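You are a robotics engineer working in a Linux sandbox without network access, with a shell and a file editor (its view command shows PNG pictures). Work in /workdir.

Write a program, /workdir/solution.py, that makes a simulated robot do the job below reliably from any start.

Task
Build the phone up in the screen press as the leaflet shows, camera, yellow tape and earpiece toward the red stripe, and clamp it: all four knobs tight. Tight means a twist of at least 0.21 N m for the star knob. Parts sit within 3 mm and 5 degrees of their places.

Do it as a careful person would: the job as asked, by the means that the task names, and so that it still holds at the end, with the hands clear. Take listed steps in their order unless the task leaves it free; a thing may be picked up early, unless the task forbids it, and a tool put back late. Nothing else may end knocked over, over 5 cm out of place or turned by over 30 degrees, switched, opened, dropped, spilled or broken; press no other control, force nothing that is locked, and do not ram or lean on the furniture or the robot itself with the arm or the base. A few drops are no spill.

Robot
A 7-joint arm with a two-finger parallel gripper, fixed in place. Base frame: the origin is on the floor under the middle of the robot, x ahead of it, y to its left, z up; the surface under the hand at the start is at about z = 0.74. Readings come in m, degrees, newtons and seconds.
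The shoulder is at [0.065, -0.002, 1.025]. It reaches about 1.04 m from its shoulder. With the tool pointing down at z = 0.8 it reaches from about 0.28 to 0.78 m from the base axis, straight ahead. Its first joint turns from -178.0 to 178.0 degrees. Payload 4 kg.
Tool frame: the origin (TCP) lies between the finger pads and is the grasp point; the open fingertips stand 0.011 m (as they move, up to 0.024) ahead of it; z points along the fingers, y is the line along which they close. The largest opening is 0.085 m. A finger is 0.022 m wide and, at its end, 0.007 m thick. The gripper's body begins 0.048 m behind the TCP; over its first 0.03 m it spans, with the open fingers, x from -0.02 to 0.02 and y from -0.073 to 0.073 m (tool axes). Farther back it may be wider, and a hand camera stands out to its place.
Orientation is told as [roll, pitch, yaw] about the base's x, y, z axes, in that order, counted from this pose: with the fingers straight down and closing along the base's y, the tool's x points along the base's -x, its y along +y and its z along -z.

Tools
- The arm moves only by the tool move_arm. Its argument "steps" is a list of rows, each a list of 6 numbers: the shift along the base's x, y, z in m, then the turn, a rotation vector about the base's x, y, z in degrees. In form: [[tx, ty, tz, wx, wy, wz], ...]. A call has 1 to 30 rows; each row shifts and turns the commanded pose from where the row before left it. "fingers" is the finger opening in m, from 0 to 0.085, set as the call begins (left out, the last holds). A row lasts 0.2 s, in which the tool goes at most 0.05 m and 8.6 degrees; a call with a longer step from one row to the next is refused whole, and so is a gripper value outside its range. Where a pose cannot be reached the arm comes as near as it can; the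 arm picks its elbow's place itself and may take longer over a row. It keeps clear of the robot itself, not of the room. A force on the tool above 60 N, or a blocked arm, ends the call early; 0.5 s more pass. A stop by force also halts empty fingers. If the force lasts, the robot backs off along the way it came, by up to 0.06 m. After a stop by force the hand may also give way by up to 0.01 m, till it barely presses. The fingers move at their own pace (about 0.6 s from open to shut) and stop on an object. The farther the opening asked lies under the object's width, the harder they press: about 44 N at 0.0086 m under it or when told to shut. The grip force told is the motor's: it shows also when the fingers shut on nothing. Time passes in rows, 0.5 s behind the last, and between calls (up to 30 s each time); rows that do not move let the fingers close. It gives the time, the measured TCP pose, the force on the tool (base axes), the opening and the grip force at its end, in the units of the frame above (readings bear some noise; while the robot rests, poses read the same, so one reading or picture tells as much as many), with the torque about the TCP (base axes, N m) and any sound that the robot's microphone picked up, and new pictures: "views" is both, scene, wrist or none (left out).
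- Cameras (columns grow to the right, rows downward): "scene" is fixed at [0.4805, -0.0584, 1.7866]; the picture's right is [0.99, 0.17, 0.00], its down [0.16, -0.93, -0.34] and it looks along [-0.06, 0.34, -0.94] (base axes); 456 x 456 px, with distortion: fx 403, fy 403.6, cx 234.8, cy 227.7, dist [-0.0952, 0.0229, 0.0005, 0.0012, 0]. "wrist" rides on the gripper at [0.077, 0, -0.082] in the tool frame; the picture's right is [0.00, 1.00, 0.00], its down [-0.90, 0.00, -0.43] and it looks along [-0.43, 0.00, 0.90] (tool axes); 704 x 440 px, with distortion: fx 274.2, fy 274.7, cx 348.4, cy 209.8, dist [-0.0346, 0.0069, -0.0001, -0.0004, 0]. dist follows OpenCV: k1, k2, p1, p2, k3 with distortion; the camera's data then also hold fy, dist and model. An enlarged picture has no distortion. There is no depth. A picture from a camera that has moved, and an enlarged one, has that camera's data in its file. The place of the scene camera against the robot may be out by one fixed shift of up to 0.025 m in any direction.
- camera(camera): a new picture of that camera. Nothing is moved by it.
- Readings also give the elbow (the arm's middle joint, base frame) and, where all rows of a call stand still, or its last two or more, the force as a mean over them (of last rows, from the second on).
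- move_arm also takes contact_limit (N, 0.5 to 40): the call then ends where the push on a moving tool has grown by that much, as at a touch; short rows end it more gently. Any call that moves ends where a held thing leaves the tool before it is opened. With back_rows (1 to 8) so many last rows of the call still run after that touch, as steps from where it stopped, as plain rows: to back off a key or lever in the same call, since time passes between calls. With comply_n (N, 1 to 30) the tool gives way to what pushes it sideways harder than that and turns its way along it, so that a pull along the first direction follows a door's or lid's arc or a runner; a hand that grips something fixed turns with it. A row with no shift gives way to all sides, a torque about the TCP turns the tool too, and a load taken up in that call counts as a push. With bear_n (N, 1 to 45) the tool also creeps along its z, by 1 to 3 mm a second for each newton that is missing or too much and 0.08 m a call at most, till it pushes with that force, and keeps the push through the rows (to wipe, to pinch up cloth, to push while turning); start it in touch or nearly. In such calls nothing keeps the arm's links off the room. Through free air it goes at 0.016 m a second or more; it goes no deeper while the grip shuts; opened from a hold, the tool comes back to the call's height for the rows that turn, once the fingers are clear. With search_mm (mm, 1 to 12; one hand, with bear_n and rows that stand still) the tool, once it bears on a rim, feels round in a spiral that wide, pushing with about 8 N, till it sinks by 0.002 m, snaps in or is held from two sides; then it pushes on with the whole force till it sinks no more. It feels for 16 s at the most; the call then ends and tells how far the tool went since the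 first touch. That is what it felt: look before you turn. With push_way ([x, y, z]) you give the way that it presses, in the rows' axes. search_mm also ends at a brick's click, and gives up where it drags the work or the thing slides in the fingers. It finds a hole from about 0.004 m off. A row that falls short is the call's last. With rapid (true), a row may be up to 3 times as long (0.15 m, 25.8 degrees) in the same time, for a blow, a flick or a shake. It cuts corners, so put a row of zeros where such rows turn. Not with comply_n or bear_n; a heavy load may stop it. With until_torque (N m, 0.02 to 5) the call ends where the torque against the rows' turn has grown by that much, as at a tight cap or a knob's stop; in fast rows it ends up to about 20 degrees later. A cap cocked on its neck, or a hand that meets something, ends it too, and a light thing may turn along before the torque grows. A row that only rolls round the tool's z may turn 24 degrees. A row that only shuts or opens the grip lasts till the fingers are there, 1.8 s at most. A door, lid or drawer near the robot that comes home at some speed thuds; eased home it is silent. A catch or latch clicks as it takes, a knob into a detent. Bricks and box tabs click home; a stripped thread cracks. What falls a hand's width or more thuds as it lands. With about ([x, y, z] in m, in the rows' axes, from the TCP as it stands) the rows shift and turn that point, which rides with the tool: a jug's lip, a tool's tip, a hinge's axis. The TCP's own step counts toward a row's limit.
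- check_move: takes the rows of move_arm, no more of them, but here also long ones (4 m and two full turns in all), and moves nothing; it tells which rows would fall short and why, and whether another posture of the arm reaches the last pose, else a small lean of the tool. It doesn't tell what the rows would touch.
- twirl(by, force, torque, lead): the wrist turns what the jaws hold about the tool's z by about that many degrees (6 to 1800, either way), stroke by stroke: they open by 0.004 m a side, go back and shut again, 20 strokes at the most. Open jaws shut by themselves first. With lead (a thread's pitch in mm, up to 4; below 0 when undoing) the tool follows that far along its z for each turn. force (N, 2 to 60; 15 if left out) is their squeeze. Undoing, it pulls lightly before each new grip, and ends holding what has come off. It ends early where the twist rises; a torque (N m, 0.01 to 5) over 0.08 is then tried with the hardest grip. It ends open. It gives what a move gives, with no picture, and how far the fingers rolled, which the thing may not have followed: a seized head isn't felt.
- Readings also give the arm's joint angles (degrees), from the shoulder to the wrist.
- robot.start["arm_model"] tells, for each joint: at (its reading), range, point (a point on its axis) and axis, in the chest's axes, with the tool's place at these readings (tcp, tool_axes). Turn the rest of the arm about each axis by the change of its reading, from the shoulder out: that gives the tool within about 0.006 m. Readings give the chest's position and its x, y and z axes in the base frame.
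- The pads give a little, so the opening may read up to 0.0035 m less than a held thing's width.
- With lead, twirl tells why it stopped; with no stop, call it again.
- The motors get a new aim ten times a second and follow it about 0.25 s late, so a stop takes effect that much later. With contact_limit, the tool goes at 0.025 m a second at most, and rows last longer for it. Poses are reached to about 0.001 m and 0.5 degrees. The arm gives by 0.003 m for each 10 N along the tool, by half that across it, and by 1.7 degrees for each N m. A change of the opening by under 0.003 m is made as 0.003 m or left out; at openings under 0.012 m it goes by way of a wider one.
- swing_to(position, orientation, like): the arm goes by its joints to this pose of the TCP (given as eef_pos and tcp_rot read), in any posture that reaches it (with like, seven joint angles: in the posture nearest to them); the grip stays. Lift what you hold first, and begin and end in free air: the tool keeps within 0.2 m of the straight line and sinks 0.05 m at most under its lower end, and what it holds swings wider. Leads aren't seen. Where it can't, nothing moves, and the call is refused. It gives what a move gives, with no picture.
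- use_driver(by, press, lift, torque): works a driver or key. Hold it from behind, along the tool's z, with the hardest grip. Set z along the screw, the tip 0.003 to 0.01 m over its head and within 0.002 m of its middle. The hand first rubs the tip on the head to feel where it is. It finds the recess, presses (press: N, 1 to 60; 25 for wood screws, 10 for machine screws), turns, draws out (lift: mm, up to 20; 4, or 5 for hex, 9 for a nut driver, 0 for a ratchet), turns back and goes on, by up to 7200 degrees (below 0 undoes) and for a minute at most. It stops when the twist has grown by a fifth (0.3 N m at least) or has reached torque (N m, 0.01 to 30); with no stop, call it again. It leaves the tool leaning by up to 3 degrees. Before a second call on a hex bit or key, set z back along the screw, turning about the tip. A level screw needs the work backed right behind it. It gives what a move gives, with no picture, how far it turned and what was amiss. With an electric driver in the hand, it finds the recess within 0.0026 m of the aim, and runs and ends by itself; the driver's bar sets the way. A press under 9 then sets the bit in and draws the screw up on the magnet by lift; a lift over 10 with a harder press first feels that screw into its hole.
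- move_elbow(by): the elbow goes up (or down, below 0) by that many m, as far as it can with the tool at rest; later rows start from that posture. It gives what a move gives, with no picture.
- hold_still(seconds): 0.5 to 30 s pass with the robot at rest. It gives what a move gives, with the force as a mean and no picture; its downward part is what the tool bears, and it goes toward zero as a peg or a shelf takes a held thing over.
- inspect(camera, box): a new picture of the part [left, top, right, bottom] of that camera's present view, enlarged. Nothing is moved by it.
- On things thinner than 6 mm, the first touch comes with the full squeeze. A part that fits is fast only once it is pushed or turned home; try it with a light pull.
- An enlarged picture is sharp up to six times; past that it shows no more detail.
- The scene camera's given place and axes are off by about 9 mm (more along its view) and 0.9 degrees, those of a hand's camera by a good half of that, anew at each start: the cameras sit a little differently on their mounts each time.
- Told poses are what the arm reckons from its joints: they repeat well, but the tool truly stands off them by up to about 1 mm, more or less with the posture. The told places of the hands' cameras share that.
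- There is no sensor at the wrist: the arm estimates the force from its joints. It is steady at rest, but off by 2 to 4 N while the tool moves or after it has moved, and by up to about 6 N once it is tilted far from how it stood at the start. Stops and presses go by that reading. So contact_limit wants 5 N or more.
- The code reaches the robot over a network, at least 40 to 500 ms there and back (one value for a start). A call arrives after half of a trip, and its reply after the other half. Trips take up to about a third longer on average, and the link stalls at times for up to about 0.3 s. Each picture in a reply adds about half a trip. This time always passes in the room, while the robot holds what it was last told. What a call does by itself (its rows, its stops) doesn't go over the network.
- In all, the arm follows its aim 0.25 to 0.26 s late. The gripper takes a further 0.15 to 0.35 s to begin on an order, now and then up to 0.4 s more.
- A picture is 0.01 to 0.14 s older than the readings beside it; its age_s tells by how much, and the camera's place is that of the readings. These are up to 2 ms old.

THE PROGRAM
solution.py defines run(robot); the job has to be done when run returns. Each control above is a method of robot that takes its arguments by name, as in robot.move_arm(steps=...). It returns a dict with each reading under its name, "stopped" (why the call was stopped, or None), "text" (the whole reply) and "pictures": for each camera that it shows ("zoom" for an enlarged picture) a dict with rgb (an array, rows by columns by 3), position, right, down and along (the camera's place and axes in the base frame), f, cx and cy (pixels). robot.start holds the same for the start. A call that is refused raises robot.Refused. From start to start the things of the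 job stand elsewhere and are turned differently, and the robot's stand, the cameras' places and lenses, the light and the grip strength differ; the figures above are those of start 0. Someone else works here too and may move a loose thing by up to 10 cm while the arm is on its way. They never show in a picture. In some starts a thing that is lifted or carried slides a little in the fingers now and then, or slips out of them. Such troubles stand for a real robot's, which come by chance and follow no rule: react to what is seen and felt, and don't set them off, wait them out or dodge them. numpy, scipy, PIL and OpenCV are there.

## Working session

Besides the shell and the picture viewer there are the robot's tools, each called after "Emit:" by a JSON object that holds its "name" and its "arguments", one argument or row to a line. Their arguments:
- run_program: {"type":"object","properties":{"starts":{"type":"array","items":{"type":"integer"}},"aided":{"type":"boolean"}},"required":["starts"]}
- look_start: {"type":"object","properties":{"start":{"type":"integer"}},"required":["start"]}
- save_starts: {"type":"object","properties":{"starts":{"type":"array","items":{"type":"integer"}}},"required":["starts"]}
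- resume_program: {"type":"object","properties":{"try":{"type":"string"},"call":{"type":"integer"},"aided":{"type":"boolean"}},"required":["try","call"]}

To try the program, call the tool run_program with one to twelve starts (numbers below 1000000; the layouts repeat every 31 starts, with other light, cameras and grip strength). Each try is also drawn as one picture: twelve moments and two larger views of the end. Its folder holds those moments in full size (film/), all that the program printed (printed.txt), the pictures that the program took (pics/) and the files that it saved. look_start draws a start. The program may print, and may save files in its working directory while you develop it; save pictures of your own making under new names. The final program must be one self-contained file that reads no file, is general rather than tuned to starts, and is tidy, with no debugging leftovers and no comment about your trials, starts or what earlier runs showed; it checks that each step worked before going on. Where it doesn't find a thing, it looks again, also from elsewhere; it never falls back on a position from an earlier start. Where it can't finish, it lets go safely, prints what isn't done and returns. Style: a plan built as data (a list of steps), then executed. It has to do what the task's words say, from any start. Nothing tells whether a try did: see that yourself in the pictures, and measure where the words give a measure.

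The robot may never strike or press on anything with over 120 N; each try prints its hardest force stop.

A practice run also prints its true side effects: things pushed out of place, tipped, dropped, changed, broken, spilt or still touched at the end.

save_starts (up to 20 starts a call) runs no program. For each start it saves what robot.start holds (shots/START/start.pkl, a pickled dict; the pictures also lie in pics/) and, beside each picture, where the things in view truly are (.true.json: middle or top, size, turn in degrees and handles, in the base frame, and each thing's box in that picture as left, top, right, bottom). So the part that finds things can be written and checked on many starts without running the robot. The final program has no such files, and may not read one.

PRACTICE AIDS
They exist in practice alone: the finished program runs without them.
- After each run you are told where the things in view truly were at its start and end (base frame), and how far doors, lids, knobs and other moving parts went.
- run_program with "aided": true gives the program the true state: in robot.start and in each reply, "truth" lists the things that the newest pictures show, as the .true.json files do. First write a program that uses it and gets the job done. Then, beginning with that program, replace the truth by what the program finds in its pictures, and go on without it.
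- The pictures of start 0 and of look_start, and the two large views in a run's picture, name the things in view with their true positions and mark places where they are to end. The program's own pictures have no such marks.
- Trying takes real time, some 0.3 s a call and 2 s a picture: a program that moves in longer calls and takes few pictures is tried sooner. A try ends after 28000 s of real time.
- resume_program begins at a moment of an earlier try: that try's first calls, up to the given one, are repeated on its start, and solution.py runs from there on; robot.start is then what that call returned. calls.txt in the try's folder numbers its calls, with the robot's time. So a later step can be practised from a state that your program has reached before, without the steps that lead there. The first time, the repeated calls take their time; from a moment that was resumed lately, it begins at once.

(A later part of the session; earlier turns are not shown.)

```bash
cd /workdir; ls; ls src dev; wc -l src/*; cat dev/build.sh; cat src/00_head.py src/10_geometry.py src/20_vision.py
```

```text
__pycache__
dev
pics
runs
shots
solution.py
src
start0
dev:
_sol.py
base.py
build.sh
bundle.py
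c1.py
grip1.py
grip2.py
leaf1.png
leaf2.png
leaf3.png
m.png
m2.png
meas1.py
meas2.py
meas3.py
meas4.py
meas5.py
meas6.py
mont.py
mount0.pkl
o1.py
o2.py
o3.py
o4.py
o5.py
o6.py
o7.py
o8.py
o9.py
rec.py
scenes_a.png
scenes_b.png
scenes_c.png
t1.py
t2.py
t3.py
viz.py
wr_a.png

src:
00_head.py
10_geometry.py
20_vision.py
25_chart.py
30_models.py
40_hand.py
45_recognise.py
50_arm.py
55_grips.py
60_bench.py
65_move.py
   24 src/00_head.py
  137 src/10_geometry.py
  278 src/20_vision.py
   84 src/25_chart.py
  114 src/30_models.py
  100 src/40_hand.py
  132 src/45_recognise.py
  157 src/50_arm.py
   59 src/55_grips.py
  153 src/60_bench.py
  138 src/65_move.py
 1376 total
#!/bin/bash
cd /workdir; cat src/*.py "$@" > solution.py; python3 -m py_compile solution.py && wc -l solution.py
"""Build the phone up in the screen press and clamp it.

The job is a list of steps (PLAN). Every step finds its part with the hand camera, fits a
model of it to the pictures, grips it, measures how it sits in the fingers, sets it in and
looks at the result. Lengths are in metres and angles in degrees; shapes are given in mm.
"""
from dataclasses import dataclass, field
from functools import lru_cache
from itertools import product

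import cv2
import numpy as np
from scipy.optimize import least_squares
from scipy.spatial import ConvexHull
from scipy.spatial.transform import Rotation

MM = 0.001
X, Y, Z = np.eye(3)


class Trouble(Exception):
    """A step did not work out."""


# ---------------------------------------------------------------- geometry

def unit(v):
    v = np.asarray(v, float)
    return v / np.maximum(np.linalg.norm(v, axis=-1, keepdims=True), 1e-12)


def turn(axis, degrees):
    return cv2.Rodrigues(unit(axis) * np.radians(degrees))[0]


def rotvec(R):
    return Rotation.from_matrix(R).as_rotvec()


def pose(R=np.eye(3), p=(0, 0, 0)):
    T = np.eye(4)
    T[:3, :3], T[:3, 3] = R, p
    return T


def flat(x, y, z=0.0, yaw=0.0):
    return pose(turn(Z, yaw), (x, y, z))


def inv(T):
    return pose(T[:3, :3].T, -T[:3, :3].T @ T[:3, 3])


def apply(T, points):
    return np.asarray(points, float) @ T[:3, :3].T + T[:3, 3]


def shifted(T, by):
    return pose(T[:3, :3], T[:3, 3] + by)


def nudged(T, d):
    """T after a shift d[:3] and a turn d[3:] (radians) about its own origin, in outer axes."""
    return pose(cv2.Rodrigues(np.array(d[3:], float))[0] @ T[:3, :3], T[:3, 3] + d[:3])


def difference(A, B):
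    """The d for which nudged(B, d) is A."""
    return np.r_[A[:3, 3] - B[:3, 3], rotvec(A[:3, :3] @ B[:3, :3].T)]


def apart(A, B):
    d = difference(A, B)
    return np.linalg.norm(d[:3]), np.degrees(np.linalg.norm(d[3:]))


def angle(a, b):
    return np.degrees(np.arccos(np.clip(unit(a) @ unit(b), -1, 1)))


def heading(v):
    return np.degrees(np.arctan2(v[1], v[0]))


def aligning(a, b):
    """The least turn that brings direction a to direction b."""
    axis = np.cross(a, b)
    if np.linalg.norm(axis) < 1e-9:
        axis = np.cross(a, X if abs(unit(a)[0]) < 0.9 else Y)
    return turn(axis, angle(a, b))


def levelled(T):
    return pose(aligning(T[:3, 2], Z) @ T[:3, :3], T[:3, 3])


def rect(x0, x1, y0, y1, z):
    return np.array([[x0, y0, z], [x1, y0, z], [x1, y1, z], [x0, y1, z]], float) * MM


def circle(x, y, radius, z, n=32):
    a = np.arange(n) * 2 * np.pi / n
    return np.c_[x + radius * np.cos(a), y + radius * np.sin(a), np.full(n, z)] * MM


def rounded(half_x, half_y, radius, z):
    a = np.radians(np.linspace(0, 90, 5))
    corners = [(1, 1), (-1, 1), (-1, -1), (1, -1)]
    return np.vstack([np.c_[sx * (half_x - radius) + radius * np.cos(a + k * np.pi / 2),
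                            sy * (half_y - radius) + radius * np.sin(a + k * np.pi / 2),
                            np.full(5, z)] for k, (sx, sy) in enumerate(corners)]) * MM


class Solid:
    """A convex body, given by rings of corner points; `tint` is the channel it stands out in."""

    def __init__(self, *rings, tint=None):
        self.points, self.tint = np.vstack(rings), tint
        self.planes = np.unique(ConvexHull(self.points).equations.round(7), axis=0)

    def hides(self, eye, points, margin=-0.12 * MM):
        """Which points lie behind the body or in it, as seen from the eye."""
        start = self.planes[:, :3] @ eye + self.planes[:, 3] - margin
        slope = (points - eye) @ self.planes[:, :3].T
        slope[np.abs(slope) < 1e-12] = 1e-12
        t = -start / slope
        enter = np.where(slope < 0, t, 0).max(1)
        leave = np.where(slope > 0, t, 1).min(1)
        return np.maximum(enter, 0) < np.minimum(leave, 1)


def block(x0, x1, y0, y1, z0, z1, tint=None):
    return Solid(rect(x0, x1, y0, y1, z0), rect(x0, x1, y0, y1, z1), tint=tint)


def cylinder(x, y, radius, z0, z1, tint=None, n=32):
    return Solid(circle(x, y, radius, z0, n), circle(x, y, radius, z1, n), tint=tint)


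@dataclass
class Mark:
    """A flat patch, counter-clockwise about its face's normal, that stands out in a channel."""
    ring: np.ndarray
    tint: str
    sides: tuple = None


@dataclass(eq=False)
class Shape:
    """A thing's model. `pattern` lists the patches of paint that it shows from above."""
    solids: list
    marks: list = field(default_factory=list)
    pitch: float = 1.5 * MM
    pattern: list = None

    def __post_init__(self):
        self.points = np.vstack([s.points for s in self.solids])
        self.middle = (self.points.min(0) + self.points.max(0)) / 2
        self.radius = np.linalg.norm(self.points - self.middle, axis=1).max()


# ---------------------------------------------------------------- pictures

def _ratio(a, b):
    return (a - b) / (a + b + 16)


CHANNELS = {
    'light': lambda r, g, b: np.log(r + g + b + 40) / 3,
    'dark': lambda r, g, b: -np.log(r + g + b + 40) / 3,
    'blue': lambda r, g, b: _ratio(b, 0.75 * g + 0.25 * r),
    'yellow': lambda r, g, b: _ratio(np.minimum(g, 1.2 * r), b),
    'red': lambda r, g, b: _ratio(r, g),
    'warm': lambda r, g, b: _ratio(r, b),
    'grey': lambda r, g, b: -np.hypot(r - 1.06 * g, b - 0.96 * g) / (r + g + 16),
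}


class View:
    """A picture with its camera. `mount` corrects the told camera pose, in the camera's axes."""

    def __init__(self, picture, mount=np.eye(4), hand=()):
        self.rgb = picture['rgb']
        self.size = np.array(self.rgb.shape[1::-1])
        axes = np.column_stack([picture['right'], picture['down'], picture['along']])
        self.told = pose(Rotation.from_matrix(axes).as_matrix(), picture['position'])
        self.T = self.told @ mount
        self.f = np.array([picture['f'], picture.get('fy', picture['f'])])
        self.c = np.array([picture['cx'], picture['cy']])
        self.dist = np.array(picture.get('dist', np.zeros(5)), float)
        self.hand = list(hand)
        self._cache = {}

    @property
    def eye(self):
        return self.T[:3, 3]

    def project(self, points):
        d = (np.asarray(points, float) - self.eye) @ self.T[:3, :3]
        depth = np.maximum(d[..., 2], 1e-4)
        x, y = d[..., 0] / depth, d[..., 1] / depth
        if self.dist.any():
            k1, k2, p1, p2, k3 = self.dist
            r2 = np.minimum(x * x + y * y, 3.0)
            gain = 1 + r2 * (k1 + r2 * (k2 + r2 * k3))
            x, y = (x * gain + 2 * p1 * x * y + p2 * (r2 + 2 * x * x),
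                    y * gain + 2 * p2 * x * y + p1 * (r2 + 2 * y * y))
        return np.stack([x, y], -1) * self.f + self.c

    def rays(self, pixels):
        pixels = (np.asarray(pixels, float).reshape(-1, 1, 2) - self.c) / self.f
        xy = cv2.undistortPoints(pixels, np.eye(3), self.dist)[:, 0]
        return unit(np.c_[xy, np.ones(len(xy))] @ self.T[:3, :3].T)

    def on_level(self, pixels, z):
        rays = self.rays(pixels)
        return self.eye + rays * (z - self.eye[2]) / np.minimum(rays[:, 2:], -1e-3)

    def scale(self, point):
        """Pixels per metre at a point."""
        return self.f[0] / max((point - self.eye) @ self.T[:3, 2], 0.01)

    def shows(self, pixels, border=0):
        return ((pixels >= border) & (pixels <= self.size - 1 - border)).all(-1)

    def smooth(self, blur):
        if ('rgb', blur) not in self._cache:
            self._cache['rgb', blur] = cv2.GaussianBlur(self.rgb.astype(np.float32), (0, 0), blur)
        return self._cache['rgb', blur]

    def channel(self, tint, blur=0.8):
        if (tint, blur) not in self._cache:
            rgb = self.smooth(blur)
            if tint == 'any':
                colour = [CHANNELS[c](*cv2.split(rgb)) for c in ('light', 'red', 'warm')]
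                self._cache[tint, blur] = np.dstack(colour)
            else:
                self._cache[tint, blur] = CHANNELS[tint](*cv2.split(rgb))
        return self._cache[tint, blur]

    def sample(self, image, pixels):
        pixels = pixels.astype(np.float32)
        return cv2.remap(image, pixels[..., 0], pixels[..., 1], cv2.INTER_LINEAR,
                         borderMode=cv2.BORDER_REPLICATE)

    def cover(self, placed, grow=0):
        """The mask of the pixels that placed solids, [(solid, pose), ...], cover."""
        mask = np.zeros(self.rgb.shape[:2], np.uint8)
        for solid, T in placed:
            pixels = np.clip(self.project(apply(T, solid.points)), -5000, 5000)
            cv2.fillConvexPoly(mask, cv2.convexHull(np.int32(np.round(pixels * 8))), 1, shift=3)
        if grow:
            mask = cv2.dilate(mask, np.ones((2 * grow + 1,) * 2, np.uint8))
        return mask > 0


def placed(shape, T):
    return [(solid, T) for solid in shape.solids]


def along_ring(ring, pitch, sides=None):
    """Evenly spread points on a closed ring, and the ring's direction at each."""
    steps = np.roll(ring, -1, 0) - ring
    ends = np.cumsum(np.linalg.norm(steps, axis=1))
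    count = max(16, int(ends[-1] / pitch))
    at = (np.arange(count) + 0.5) * ends[-1] / count
    side = np.searchsorted(ends, at)
    if sides is not None:
        at, side = at[np.isin(side, sides)], side[np.isin(side, sides)]
    way = unit(steps[side])
    return ring[side] + steps[side] - way * (ends[side] - at)[:, None], way


def edges_in_view(shape, T, view, others=()):
    """Visible points on a shape's edges: (points, pixels, outward normals, channels)."""
    eye = apply(inv(T), view.eye)
    points, ways, tints = [], [], []
    for solid in shape.solids:
        if solid.tint:
            pixels = view.project(apply(T, solid.points)).astype(np.float32)
            ring = solid.points[cv2.convexHull(pixels, clockwise=True, returnPoints=False)[:, 0]]
            if len(ring) < 3:
                continue
            p, way = along_ring(ring, shape.pitch)
            outside = p + unit(np.cross(way, eye - p)) * 0.4 * MM
            free = np.ones(len(p), bool)
            for other in shape.solids:
                if other is not solid:
                    reach = 2.0 if other.tint == solid.tint else 1.0
                    free &= ~other.hides(eye, eye + (outside - eye) * reach, 0)
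            points.append(p[free]), ways.append(way[free]), tints.append([solid.tint] * free.sum())
    for mark in shape.marks:
        normal = unit(np.cross(mark.ring, np.roll(mark.ring, -1, 0)).sum(0))
        if normal @ unit(eye - mark.ring.mean(0)) > 0.15:
            p, way = along_ring(mark.ring, shape.pitch, mark.sides)
            free = ~np.any([solid.hides(eye, p) for solid in shape.solids], 0)
            points.append(p[free]), ways.append(way[free]), tints.append([mark.tint] * free.sum())
    if not points:
        return np.zeros((0, 3)), np.zeros((0, 2)), np.zeros((0, 2)), np.zeros(0, str)
    points, ways, tints = np.vstack(points), np.vstack(ways), np.array(sum(tints, []), str)
    world = apply(T, points)
    pixels = view.project(world)
    tangent = view.project(apply(T, points + ways * 0.1 * MM)) - pixels
    keep = view.shows(pixels, 4)
    for solid, where in list(others) + view.hand:
        back = inv(where)
        keep &= ~solid.hides(apply(back, view.eye), apply(back, world), 0.4 * MM)
    normals = unit(np.c_[-tangent[:, 1], tangent[:, 0]])
    return points[keep], pixels[keep], normals[keep], tints[keep]


def find_edges(view, pixels, normals, tints, reach):
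    """For each point, the offset (pixels) to the edge along its normal and the edge's contrast."""
    step = max(0.5, reach / 14)
    blur = next((b for b in (0.7, 1.4, 2.8) if b >= step), 5.6)
    span = max(1, int(round(1.3 * blur / step)))
    half = int(np.ceil(reach / step)) + 1
    offsets = np.arange(-half - span, half + span + 1) * step
    sideways = np.c_[normals[:, 1], -normals[:, 0]] * 1.5 * blur
    line = pixels[:, None] + normals[:, None] * offsets[:, None]
    drop = np.zeros((len(pixels), 2 * half + 1))
    for tint in set(tints):
        some = tints == tint
        image = view.channel(tint.lstrip('-'), blur)
        profile = sum(view.sample(image, line[some] + k * sideways[some, None]) for k in (-1, 0, 1)) / 3
        change = profile[:, :-2 * span] - profile[:, 2 * span:]
        sign = -1 if tint.startswith('-') else 1
        drop[some] = np.linalg.norm(change, axis=2) if tint == 'any' else sign * change
    offsets = offsets[span + 1:-span - 1]
    before, here, after = drop[:, :-2], drop[:, 1:-1], drop[:, 2:]
    peaks = np.where((here >= before) & (here > after), np.maximum(here, 0), 0)
    best = (np.sqrt(peaks) * np.exp(-0.5 * (offsets / reach) ** 2)).argmax(1)
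    a, b, c = (v[np.arange(len(best)), best] for v in (before, here, after))
    fine = np.clip(0.5 * (a - c) / np.minimum(a - 2 * b + c, -1e-9), -0.5, 0.5)
    return offsets[best] + fine * step, peaks[np.arange(len(best)), best]


@dataclass
class Matches:
    """Edge points of a shape, each with the line in a picture that it was found on."""
    view: View
    points: np.ndarray
    normals: np.ndarray
    lines: np.ndarray
    weights: np.ndarray
    scale: float

    def errors(self, T):
        pixels = self.view.project(apply(T, self.points))
        return ((pixels * self.normals).sum(1) - self.lines) / self.scale


def match(shape, T, view, reach, others=()):
    points, pixels, normals, tints = edges_in_view(shape, T, view, others)
    scale = view.scale(apply(T, shape.middle))
    offsets, contrast = np.zeros((2, len(points)))
    if len(points):
        offsets, contrast = find_edges(view, pixels, normals, tints, max(reach * scale, 2.0))
    weights = np.clip((contrast - 0.012) / 0.04, 0, 1)
    return Matches(view, points, normals, (pixels * normals).sum(1) + offsets, weights, scale)


@dataclass
class Fit:
    T: np.ndarray
    score: float
    count: int


def belief(T, shift, spin, axes=np.eye(3)):
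    """A prior: pose T, within so many mm along and so many degrees about each of the axes."""
    stiff = np.zeros((6, 6))
    stiff[:3, :3] = (axes / (np.array(shift) * MM)).T
    stiff[3:, 3:] = (axes / np.radians(spin)).T
    return T, stiff


def fit(shape, T, views, reaches=(4, 2, 1, 0.5), prior=None, others=(), slack=0.0):
    """Refine a pose until the shape's edges lie on those in the pictures.

    `reaches` tell how far (mm) edges are looked for, `slack` how far (mm) a camera may stand off.
    """
    centre, stiff = prior or belief(T, (30, 30, 30), (60, 60, 60))
    offsets = np.zeros((len(views), 3))
    known = np.diag(np.r_[np.zeros(6), np.full(offsets.size, (max(slack, 1e-3) * MM) ** -2.0)])
    known[:6, :6] = stiff.T @ stiff
    for reach in np.array(reaches) * MM:
        found = [match(shape, shifted(T, by), view, reach, others) for view, by in zip(views, offsets)]
        weights = np.concatenate([m.weights for m in found])
        source = np.concatenate([np.full(len(m.points), k) for k, m in enumerate(found)])
        pixel = np.array([1 / m.scale for m in found])[source]
        if weights.sum() < 6:
            return Fit(T, 0.0, len(weights))

        def errors(T):
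            return np.concatenate([m.errors(shifted(T, by)) for m, by in zip(found, offsets)])

        for tolerance in (0.6, 0.35, 0.2, 0.2):
            e = errors(T)
            J = np.column_stack([(errors(nudged(T, d)) - e) / 1e-5 for d in np.eye(6) * 1e-5])
            J = np.hstack([J] + [J[:, :3] * (source == k)[:, None] for k in range(len(views))])
            width = np.maximum(reach * tolerance, 0.6 * pixel)
            w = weights / (1 + (e / width) ** 2) ** 2 / (0.25 * MM + pixel + 0.3 * reach) ** 2
            now = np.r_[difference(T, centre), offsets.ravel()]
            d = -np.linalg.solve(J.T @ (J * w[:, None]) + known, J.T @ (w * e) + known @ now)
            T, offsets = nudged(T, d[:6]), offsets + d[6:].reshape(-1, 3)
    good = (np.abs(errors(T)) < 0.12 * MM + 0.7 * pixel) & (weights > 0.15)
    return Fit(T, good.mean(), len(good))


def slide(shape, T, views, spread, others=(), axes=(X, Y)):
    """Shift a pose by up to `spread` mm along two axes, to where its edges meet the most contrast."""
    step = max(0.8, spread / 12) * MM
    ticks = np.arange(-spread * MM, spread * MM + step / 2, step)
    shifts = np.array(list(product(ticks, ticks))) @ np.array(axes)
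    total, count = np.zeros(len(shifts)), 0
    for view in views:
        points, pixels, normals, tints = edges_in_view(shape, T, view, others)
        span = 0.6 * step * view.scale(apply(T, shape.middle))
        blur = next((b for b in (0.7, 1.4, 2.8) if b >= 0.6 * span), 5.6)
        for tint in set(tints):
            some = np.flatnonzero(tints == tint)[::2]
            line = view.project(apply(T, points[some]) + shifts[:, None])
            image = view.channel(tint.lstrip('-'), blur)
            change = view.sample(image, line - normals[some] * span) - view.sample(image, line + normals[some] * span)
            change = np.linalg.norm(change, axis=2) if tint == 'any' else -change if tint[0] == '-' else change
            total += np.sqrt(np.clip((change - 0.008) / 0.06, 0, 1)).sum(1)
            count += len(some)
    return Fit(shifted(T, shifts[total.argmax()]), total.max() / max(count, 1), count)


def locate(shape, T, views, spread, prior, others=(), yaws=(0,), axes=(X, Y)):
    """Fit a shape that lies within `spread` mm of a pose."""
    first = max((slide(shape, T @ flat(0, 0, 0, yaw), views, spread, others, axes) for yaw in yaws),
                key=lambda result: result.score)
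    reaches = [reach for reach in (3, 1.5) if reach < spread / 3] + [1.2, 0.7, 0.4]
    return fit(shape, first.T, views, reaches, prior, others, 0.4 if len(views) > 1 else 0)
```

```bash
cd /workdir; cat src/25_chart.py src/30_models.py src/40_hand.py
```

```text
PAINTS = ('table', 'wood', 'blue', 'yellow', 'red', 'plain', 'white', 'black')


@lru_cache(maxsize=8)
def paints(view, blur=0.7):
    """For each pixel, how well it fits each of the PAINTS, from 0 to 1."""
    r, g, b = cv2.split(view.smooth(blur) + 6)
    red, blue, light = np.log(r / g), np.log(b / g), np.log(r + g + b)

    def above(value, low, high):
        return np.clip((value - low) / (high - low), 0, 1)

    shares = {'blue': above(blue, 0.1, 0.22) * above(-red, 0.0, 0.15),
              'yellow': above(-blue - 2 * red, 0.2, 0.4) * above(red, -0.15, -0.05) * above(-blue, 0.25, 0.4),
              'red': above(red + 0.5 * blue, 0.25, 0.4)}
    rest = 1 - np.maximum.reduce(list(shares.values()))
    shares['table'] = rest * above(-red, 0.08, 0.18)
    shares['wood'] = rest * above(red - blue, 0.28, 0.42) * above(red, 0.0, 0.1)
    ground = light[np.maximum(shares['table'], shares['wood']) > 0.9]
    light = light - np.median(ground if len(ground) > 100 else light)
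    shares['black'] = above(-light, 0.55, 0.9) * rest
    shares['plain'] = np.maximum(rest - shares['table'] - shares['wood'], shares['black'])
    shares['white'] = shares['plain'] * above(light, -0.1, 0.2)
    return np.dstack([shares[name] for name in PAINTS])


class Chart:
    """The paints in some views, laid out as seen from above on the level of `middle`."""

    def __init__(self, views, middle, half, cell=2 * MM, screens=()):
        ticks = np.arange(-half, half, cell)
        self.cell, self.points = cell, middle + np.stack(np.meshgrid(ticks, ticks, [0.0]), -1)[:, :, 0]
        total = np.zeros(self.points.shape[:2] + (len(PAINTS),), np.float32)
        weight = np.zeros(self.points.shape[:2], np.float32)
        for view in views:
            pixels, rays = view.project(self.points), unit(self.points - view.eye)
            hidden = view.cover(view.hand, 5).astype(np.float32)
            seen = view.shows(pixels, 2) & (view.sample(hidden, pixels) == 0) & (rays @ view.T[:3, 2] > 0.4)
            for solid, T in screens:
                seen[seen] = ~solid.hides(apply(inv(T), view.eye), apply(inv(T), self.points[seen]), 4 * MM)
            w = np.float32(seen * rays[..., 2] ** 20)
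            shares = paints(view)
            total += np.dstack([view.sample(shares[..., k:k + 4], pixels) for k in (0, 4)]) * w[..., None]
            weight += w
        self.seen = weight > 1e-9
        self.shares = dict(zip(PAINTS, np.moveaxis(total / np.maximum(weight, 1e-9)[..., None], 2, 0)))
        self.shares['ground'] = np.minimum(self.shares['table'] + self.shares['wood'], 1)

    def inside(self, T, half_x, half_y):
        """Which cells lie in a rectangle (mm) about a pose."""
        return (np.abs(apply(inv(T), self.points)[..., :2]) < np.array([half_x, half_y]) * MM).all(-1)

    def find(self, pattern, allowed, step=4):
        """The pose that best fits a pattern of (paint, x0, x1, y0, y1) patches, and its score."""
        rows, columns = np.nonzero(allowed & (self.shares[pattern[0][0]] > 0.3))
        if not len(rows):
            return np.eye(4), 0.0
        pad = int(max(np.abs(patch[1:]).max() for patch in pattern) * 1.5 * MM / self.cell) + 2
        width = allowed.shape[1] + 2 * pad
        cells = (rows + pad) * width + columns + pad
        maps = {patch[0]: np.pad(cv2.GaussianBlur(self.shares[patch[0]], (0, 0), 1), pad).ravel()
                for patch in pattern}
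        spots = [np.stack(np.meshgrid(np.linspace(x0, x1, int(np.clip((x1 - x0) / 6, 1, 5)) + 1),
                                      np.linspace(y0, y1, int(np.clip((y1 - y0) / 6, 1, 5)) + 1)), -1).reshape(-1, 2)
                 for _, x0, x1, y0, y1 in pattern]
        first = spots[0].mean(0)

        def search(cells, yaws):
            best = 0.0, cells[0], 0.0
            for yaw in yaws:
                R, score = turn(Z, yaw)[:2, :2], 1.0
                for patch, points in zip(pattern, spots):
                    offsets = np.int64(np.round((points - first) @ R.T * MM / self.cell)) @ [1, width]
                    score = score * (0.1 + 0.9 * maps[patch[0]].take(cells[:, None] + offsets, mode='clip').mean(1))
                best = max(best, (score.max(), cells[score.argmax()], yaw))
            return best

        _, cell, yaw = search(cells[::1 + len(cells) // 3000], np.arange(-180, 180, step))
        near = np.hypot(cells // width - cell // width, cells % width - cell % width) < 10
        score, cell, yaw = search(cells[near], yaw + np.arange(-2 * step, 2 * step, 0.5))
        T = flat(*self.points[cell // width - pad, cell % width - pad], yaw) @ flat(*-first * MM)
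        return T, score ** (1 / len(pattern))


# ---------------------------------------------------------------- the things, in mm

CORNERS = ((-1, -1), (1, -1), (1, 1), (-1, 1))
HOLES = [(65.5 * a, 32.5 * b) for a, b in CORNERS]
STUDS = [(32.0 * a, 47.0 * b) for a, b in CORNERS]
STUD_TOP, PRESS_HEIGHT, WOOD_HEIGHT, REST_HEIGHT = 47.5, 18.0, 8.0, 16.0

# The press has its origin in the middle of its top, and x toward the red stripe.
PRESS = Shape(
    [block(-95, 95, -66, 66, -PRESS_HEIGHT, 0)]
    + [block(x - 10, x + 10, -12, 12, -PRESS_HEIGHT, -9) for x in (-105, 105)]
    + [cylinder(x, y, 4, 0, STUD_TOP - 1, n=12) for x, y in STUDS],
    [Mark(rect(x - 3.2, x + 3.2, y - 3.2, y + 3.2, 0), 'dark') for x, y in HOLES]
    + [Mark(rect(79, 91, -62, 62, 0.1), 'red'), Mark(rect(-95, 95, -66, 66, 0), 'any')]
    + [Mark(circle(x, y, 3.1, STUD_TOP, 16), 'any') for x, y in STUDS],
    pitch=2 * MM,
    pattern=[('red', 82, 88, -56, 56), ('plain', -88, 72, -58, 58), ('plain', 99, 110, -6, 6),
             ('ground', -88, 88, 74, 80), ('ground', -88, 88, -80, -74), ('ground', 101, 106, 20, 60)])

# The tray, the rack and the leaflet have their origin on the table.
_RIM = [('table', -130, 130, 144, 148), ('table', -130, 130, -148, -144), ('table', 144, 148, -130, 130),
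        ('table', -148, -144, -130, 130), ('wood', -130, 130, 134, 136), ('wood', -130, 130, -136, -134),
        ('wood', 134, 136, -130, 130), ('wood', -136, -134, -130, 130)]
TRAY = Shape([block(-140, 140, -140, 140, 0, WOOD_HEIGHT, 'red')], pitch=5 * MM,
             pattern=[('wood', -30, -20, -5, 5), ('red', 10, 114, 72, 112), ('black', 25, 99, -16, 20)] + _RIM)
RACK = Shape([block(-140, 140, -140, 140, 0, WOOD_HEIGHT, 'red'), block(-126, 126, -123, -87, 0, 21)]
             + [block(-125, -39, y - 7, y + 7, 0, REST_HEIGHT) for y in (20, 80)], pitch=5 * MM,
             pattern=[('wood', -5, 5, -5, 5), ('plain', -114, -106, 10, 90), ('plain', -58, -50, 10, 90)] + _RIM)
LEAFLET_LEAN = pose(turn(X, 50))
LEAFLET = Shape([Solid(apply(LEAFLET_LEAN, rect(-212, 212, 0, 340, 1)), rect(-212, 212, 0, 220, 0))],
                [Mark(apply(LEAFLET_LEAN, rect(-210, 210, 0, 335, 1.5)), 'grey', (0, 1, 3))], pitch=6 * MM,
                pattern=[('white', -10, 10, 5, 10), ('white', -200, -100, 5, 10), ('white', 100, 200, 5, 10),
                         ('ground', -200, -100, -12, -6), ('ground', 100, 200, -12, -6),
                         ('ground', -226, -218, 0, 8), ('ground', 218, 226, 0, 8)])


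def _stop_arm(x0, x1, y0, y1):
    return Solid(rect(x0, x1, y0, y1, 0), rect(x0, x1, y0, y1, 12),
                 rect(x0 + 1.5, x1 - 1.5, y0 + 1.5, y1 - 1.5, 13.5), tint='blue')


# A corner stop has its origin at the root of its peg, and its arms along x and y.
STOP = Shape(
    [_stop_arm(-6, 15, -6, 3), _stop_arm(-6, 3, 1.5, 15),
     Solid(rect(-3, 3, -3, 3, 0), rect(-3, 3, -3, 3, -8.3), rect(-1.8, 1.8, -1.8, 1.8, -9.5), tint='blue')],
    pitch=0.8 * MM)

# The other parts have their origin in the middle of their underside.
HOUSING = Shape(
    [block(-60, 60, -27, 27, 0, 2), block(-59, 59, 25.8, 29, 0, 8), block(-59, 59, -29, -25.8, 0, 8),
     block(58.8, 62, -26, 26, 0, 8), block(-62, -58.8, -26, 26, 0, 8),
     block(16.2, 20.4, -26, 26, 0, 6.5), block(-59, -42, -26, 26, 0, 6.9)],
    [Mark(rounded(62, 29, 4, 8), 'any'), Mark(rect(-58.8, 58.8, -25.8, 25.8, 8), 'any'),
     Mark(rect(-30.05, -21.85, -20, 20, 2.2), 'light'), Mark(rect(-4.05, 4.15, -20, 20, 2.2), 'light'),
     Mark(rect(-57.8, -43.7, -23.1, 23.1, 7.1), 'blue')], pitch=2 * MM,
    pattern=[('blue', -55, -47, -19, 19), ('plain', -38, 55, -20, 20), ('white', -27, -25, -15, 15),
             ('white', -1, 1, -15, 15)])

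BOARD = Shape(
    [block(-18.4, 18.4, -25, 25, 0, 1.2, 'blue'), block(-16.4, 6.5, -22, 22, 1.2, 3.9),
     block(7.9, 16.8, 11.4, 20.4, 1.2, 4), block(9.4, 15.5, -20, -4, 1.2, 2.3)],
    [Mark(rect(-16.4, 6.5, -22, 22, 3.9), '-blue'), Mark(rect(7.9, 16.8, 11.4, 20.4, 4), 'any'),
     Mark(rect(9.4, 15.5, -20, -4, 2.3), 'warm')], pitch=1.2 * MM,
    pattern=[('plain', -13, 3, -18, 18), ('blue', 10, 16, 0, 8), ('ground', 23, 26, -22, 22),
             ('ground', -26, -23, -22, 22), ('ground', -15, 15, 30, 33), ('ground', -15, 15, -33, -30)])

BATTERY = Shape(
    [Solid(rect(-28.2, 28.2, -25, 25, 0.2), rect(-28.2, 28.2, -25, 25, 4.2),
           rect(-27.8, 27.8, -24.6, 24.6, 4.55), tint='any')],
    [Mark(rect(-26.3, 19.1, -23.1, 23.1, 4.6), 'any', (0, 2, 3)),
     Mark(rect(19.1, 27.9, -24.5, 24.5, 4.6), 'yellow')],
    pattern=[('yellow', 22, 25, -20, 20), ('white', -23, 15, -20, 20), ('plain', -23, -20, -20, 20)])

SCREEN = Shape(
    [Solid(rounded(62, 29, 4, 0), rounded(62, 29, 4, 3.2), tint='any')],
    [Mark(rect(-44.5, 44.5, -24.3, 24.3, 3.3), 'dark'), Mark(rect(51.3, 53.5, -7.5, 7.5, 3.3), 'dark'),
     Mark(rect(-55.3, -49.9, -7.6, 7.6, 3.3), 'dark'), Mark(circle(52.4, 14.4, 1.7, 3.3, 16), 'dark')],
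    pitch=2 * MM,
    pattern=[('black', -40, 40, -20, 20), ('white', 48, 59, -25, -12), ('white', 48, 59, 18, 25),
             ('white', -59, -48, -25, -12), ('white', -59, -48, 12, 25)])

PAD = Shape([block(-62, 62, -29, 29, 0, 8.8, 'red')], pitch=2 * MM,
            pattern=[('red', -40, 40, -24, 24), ('red', 50, 58, -25, 25), ('red', -58, -50, -25, 25)])

BAR = Shape(
    [block(-10, 10, -60, 60, 0, 10, 'any')],
    [Mark(rect(-10, 10, -60, 60, 10), 'any')] + [Mark(circle(0, y, 4.8, 10), 'any') for y in (-47, 47)],
    pattern=[('plain', -6, 6, -38, 38), ('plain', -6, 6, 54, 56), ('plain', -6, 6, -56, -54),
             ('ground', 16, 19, -50, 50), ('ground', -19, -16, -50, 50),
             ('ground', -6, 6, 67, 70), ('ground', -6, 6, -70, -67)])

SPACER = Shape(
    [cylinder(0, 0, 9.5, 0, 10, 'yellow')],
    [Mark(circle(0, 0, 4.6, 10), 'any'), Mark(circle(0, 0, 4.6, 0)[::-1], 'any')], pitch=0.8 * MM)


def _star(degrees, z, inset=0.0):
    a = np.radians(degrees)
    radius = 13.2 + 1.47 * np.cos(6 * a) - inset
    return np.c_[radius * np.cos(a), radius * np.sin(a), np.full(len(a), z)] * MM


def _star_piece(degrees):
    return Solid(_star(degrees, 8.5, 0.5), _star(degrees, 9), _star(degrees, 19.5), _star(degrees, 20, 0.5),
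                 tint='dark')


_LOBE = np.array([-25, -12, -6, 0, 6, 12, 25])
KNOB = Shape(
    [_star_piece(np.r_[_LOBE, _LOBE + 180] + k) for k in (0, 60, 120)]
    + [_star_piece(np.r_[25:360:60, 35:360:60]), cylinder(0, 0, 7.4, 0, 8.5, 'yellow', 24)],
    [Mark(circle(0, 0, 7.4, 0)[::-1], 'any'), Mark(_star(np.arange(0, 360, 4), 20, 0.3), 'any')], pitch=0.9 * MM)


# ---------------------------------------------------------------- the hand, and what is in its way

DOWN = np.diag([-1.0, 1.0, -1.0])


def fingertip(opening):
    """How far the fingertips stand ahead of the TCP; they move on an arc as they shut."""
    return np.sqrt(0.0575 ** 2 - (opening / 2 - 0.0057) ** 2) - 0.033


@lru_cache(maxsize=None)
def _hand_solids(opening):
    face, tip = opening / 2, fingertip(opening * MM) / MM
    solids = []
    for side in (-1, 1):
        pad = [(face, tip), (face + 7.5, tip), (face + 7.5, tip - 38), (face, tip - 38)]
        links = [(face, tip - 36), (face + 12, tip - 36), (face + 33, tip - 43), (face + 35, tip - 51),
                 (72, -68), (72, -92), (min(face, 20), -92)]
        for outline, half in ((pad, 11), (links, 19)):
            solids.append(Solid(np.array([(x, side * y, z) for y, z in outline for x in (-half, half)]) * MM))
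    return solids + [block(-20, 20, -40, 40, -92, -48)]


def hand_solids(opening):
    """Finger, links, finger, links and palm, in the tool's frame."""
    return _hand_solids(round(opening / MM * 2) / 2)


WRIST = [Solid(circle(0, 0, 30, -62, 12), circle(0, 0, 44, -80, 12), circle(0, 0, 46, -320, 12)),
         block(40, 104, -26, 26, -118, -68), block(-72, -30, -24, 24, -125, -72),
         block(30, 90, -50, 50, -175, -135)]


def skin(solid, pitch):
    """Points all over a solid's surface."""
    points = []
    for corners in solid.points[ConvexHull(solid.points).simplices]:
        n = int(np.ceil(np.linalg.norm(corners - np.roll(corners, 1, 0), axis=1).max() / pitch))
        shares = np.array([(i, j, n - i - j) for i in range(n + 1) for j in range(n + 1 - i)]) / n
        points.append(shares @ corners)
    points = np.vstack([solid.points] + points)
    keep = np.unique(np.round(points / pitch), axis=0, return_index=True)[1]
    return np.vstack([solid.points, points[keep]])


@lru_cache(maxsize=None)
def _hand_skin(opening):
    pitches = [3 * MM, 7 * MM, 3 * MM, 7 * MM, 9 * MM]
    return np.vstack([skin(s, p) for s, p in zip(_hand_solids(opening), pitches)]
                     + [skin(s, 14 * MM) for s in WRIST])


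def hand_skin(opening):
    return _hand_skin(round(opening / MM))


@lru_cache(maxsize=None)
def part_skin(shape):
    return np.vstack([skin(solid, 3 * MM) for solid in shape.solids])


@dataclass
class Box:
    """An obstacle: a box about a pose, its upright edges rounded by `radius`."""
    T: np.ndarray
    half: np.ndarray
    radius: float = 0.0

    def distance(self, points):
        over = np.abs((points - self.T[:3, 3]) @ self.T[:3, :3]) - self.half
        a, b = over[:, 0] + self.radius, over[:, 1] + self.radius
        side = np.hypot(np.maximum(a, 0), np.maximum(b, 0)) + np.minimum(np.maximum(a, b), 0) - self.radius
        up = over[:, 2]
        return np.hypot(np.maximum(side, 0), np.maximum(up, 0)) + np.minimum(np.maximum(side, up), 0)


def boxes(solids, T):
    """Obstacles for solids at a pose."""
    result = []
    for solid in solids:
        low, high = solid.points.min(0), solid.points.max(0)
        half = (high - low) / 2
        widest = np.linalg.norm(solid.points[:, :2] - (low + high)[:2] / 2, axis=1).max()
        radius = half[:2].min() if widest < 1.05 * half[:2].max() and half[:2].min() > 0.8 * widest else 0.0
        result.append(Box(T @ pose(p=(low + high) / 2), half, radius))
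    return result


def clearance(points, obstacles, enough=0.02):
    """The least distance from the points to the obstacles, up to `enough`."""
    low, high, least = points.min(0), points.max(0), enough
    for box in obstacles:
        span = np.abs(box.T[:3, :3]) @ box.half + max(least, 0)
        a, b = box.T[:3, 3] - span, box.T[:3, 3] + span
        if (a < high).all() and (b > low).all():
            near = points[points[:, 2] < b[2]]
            least = min(least, box.distance(near).min())
    return least
```

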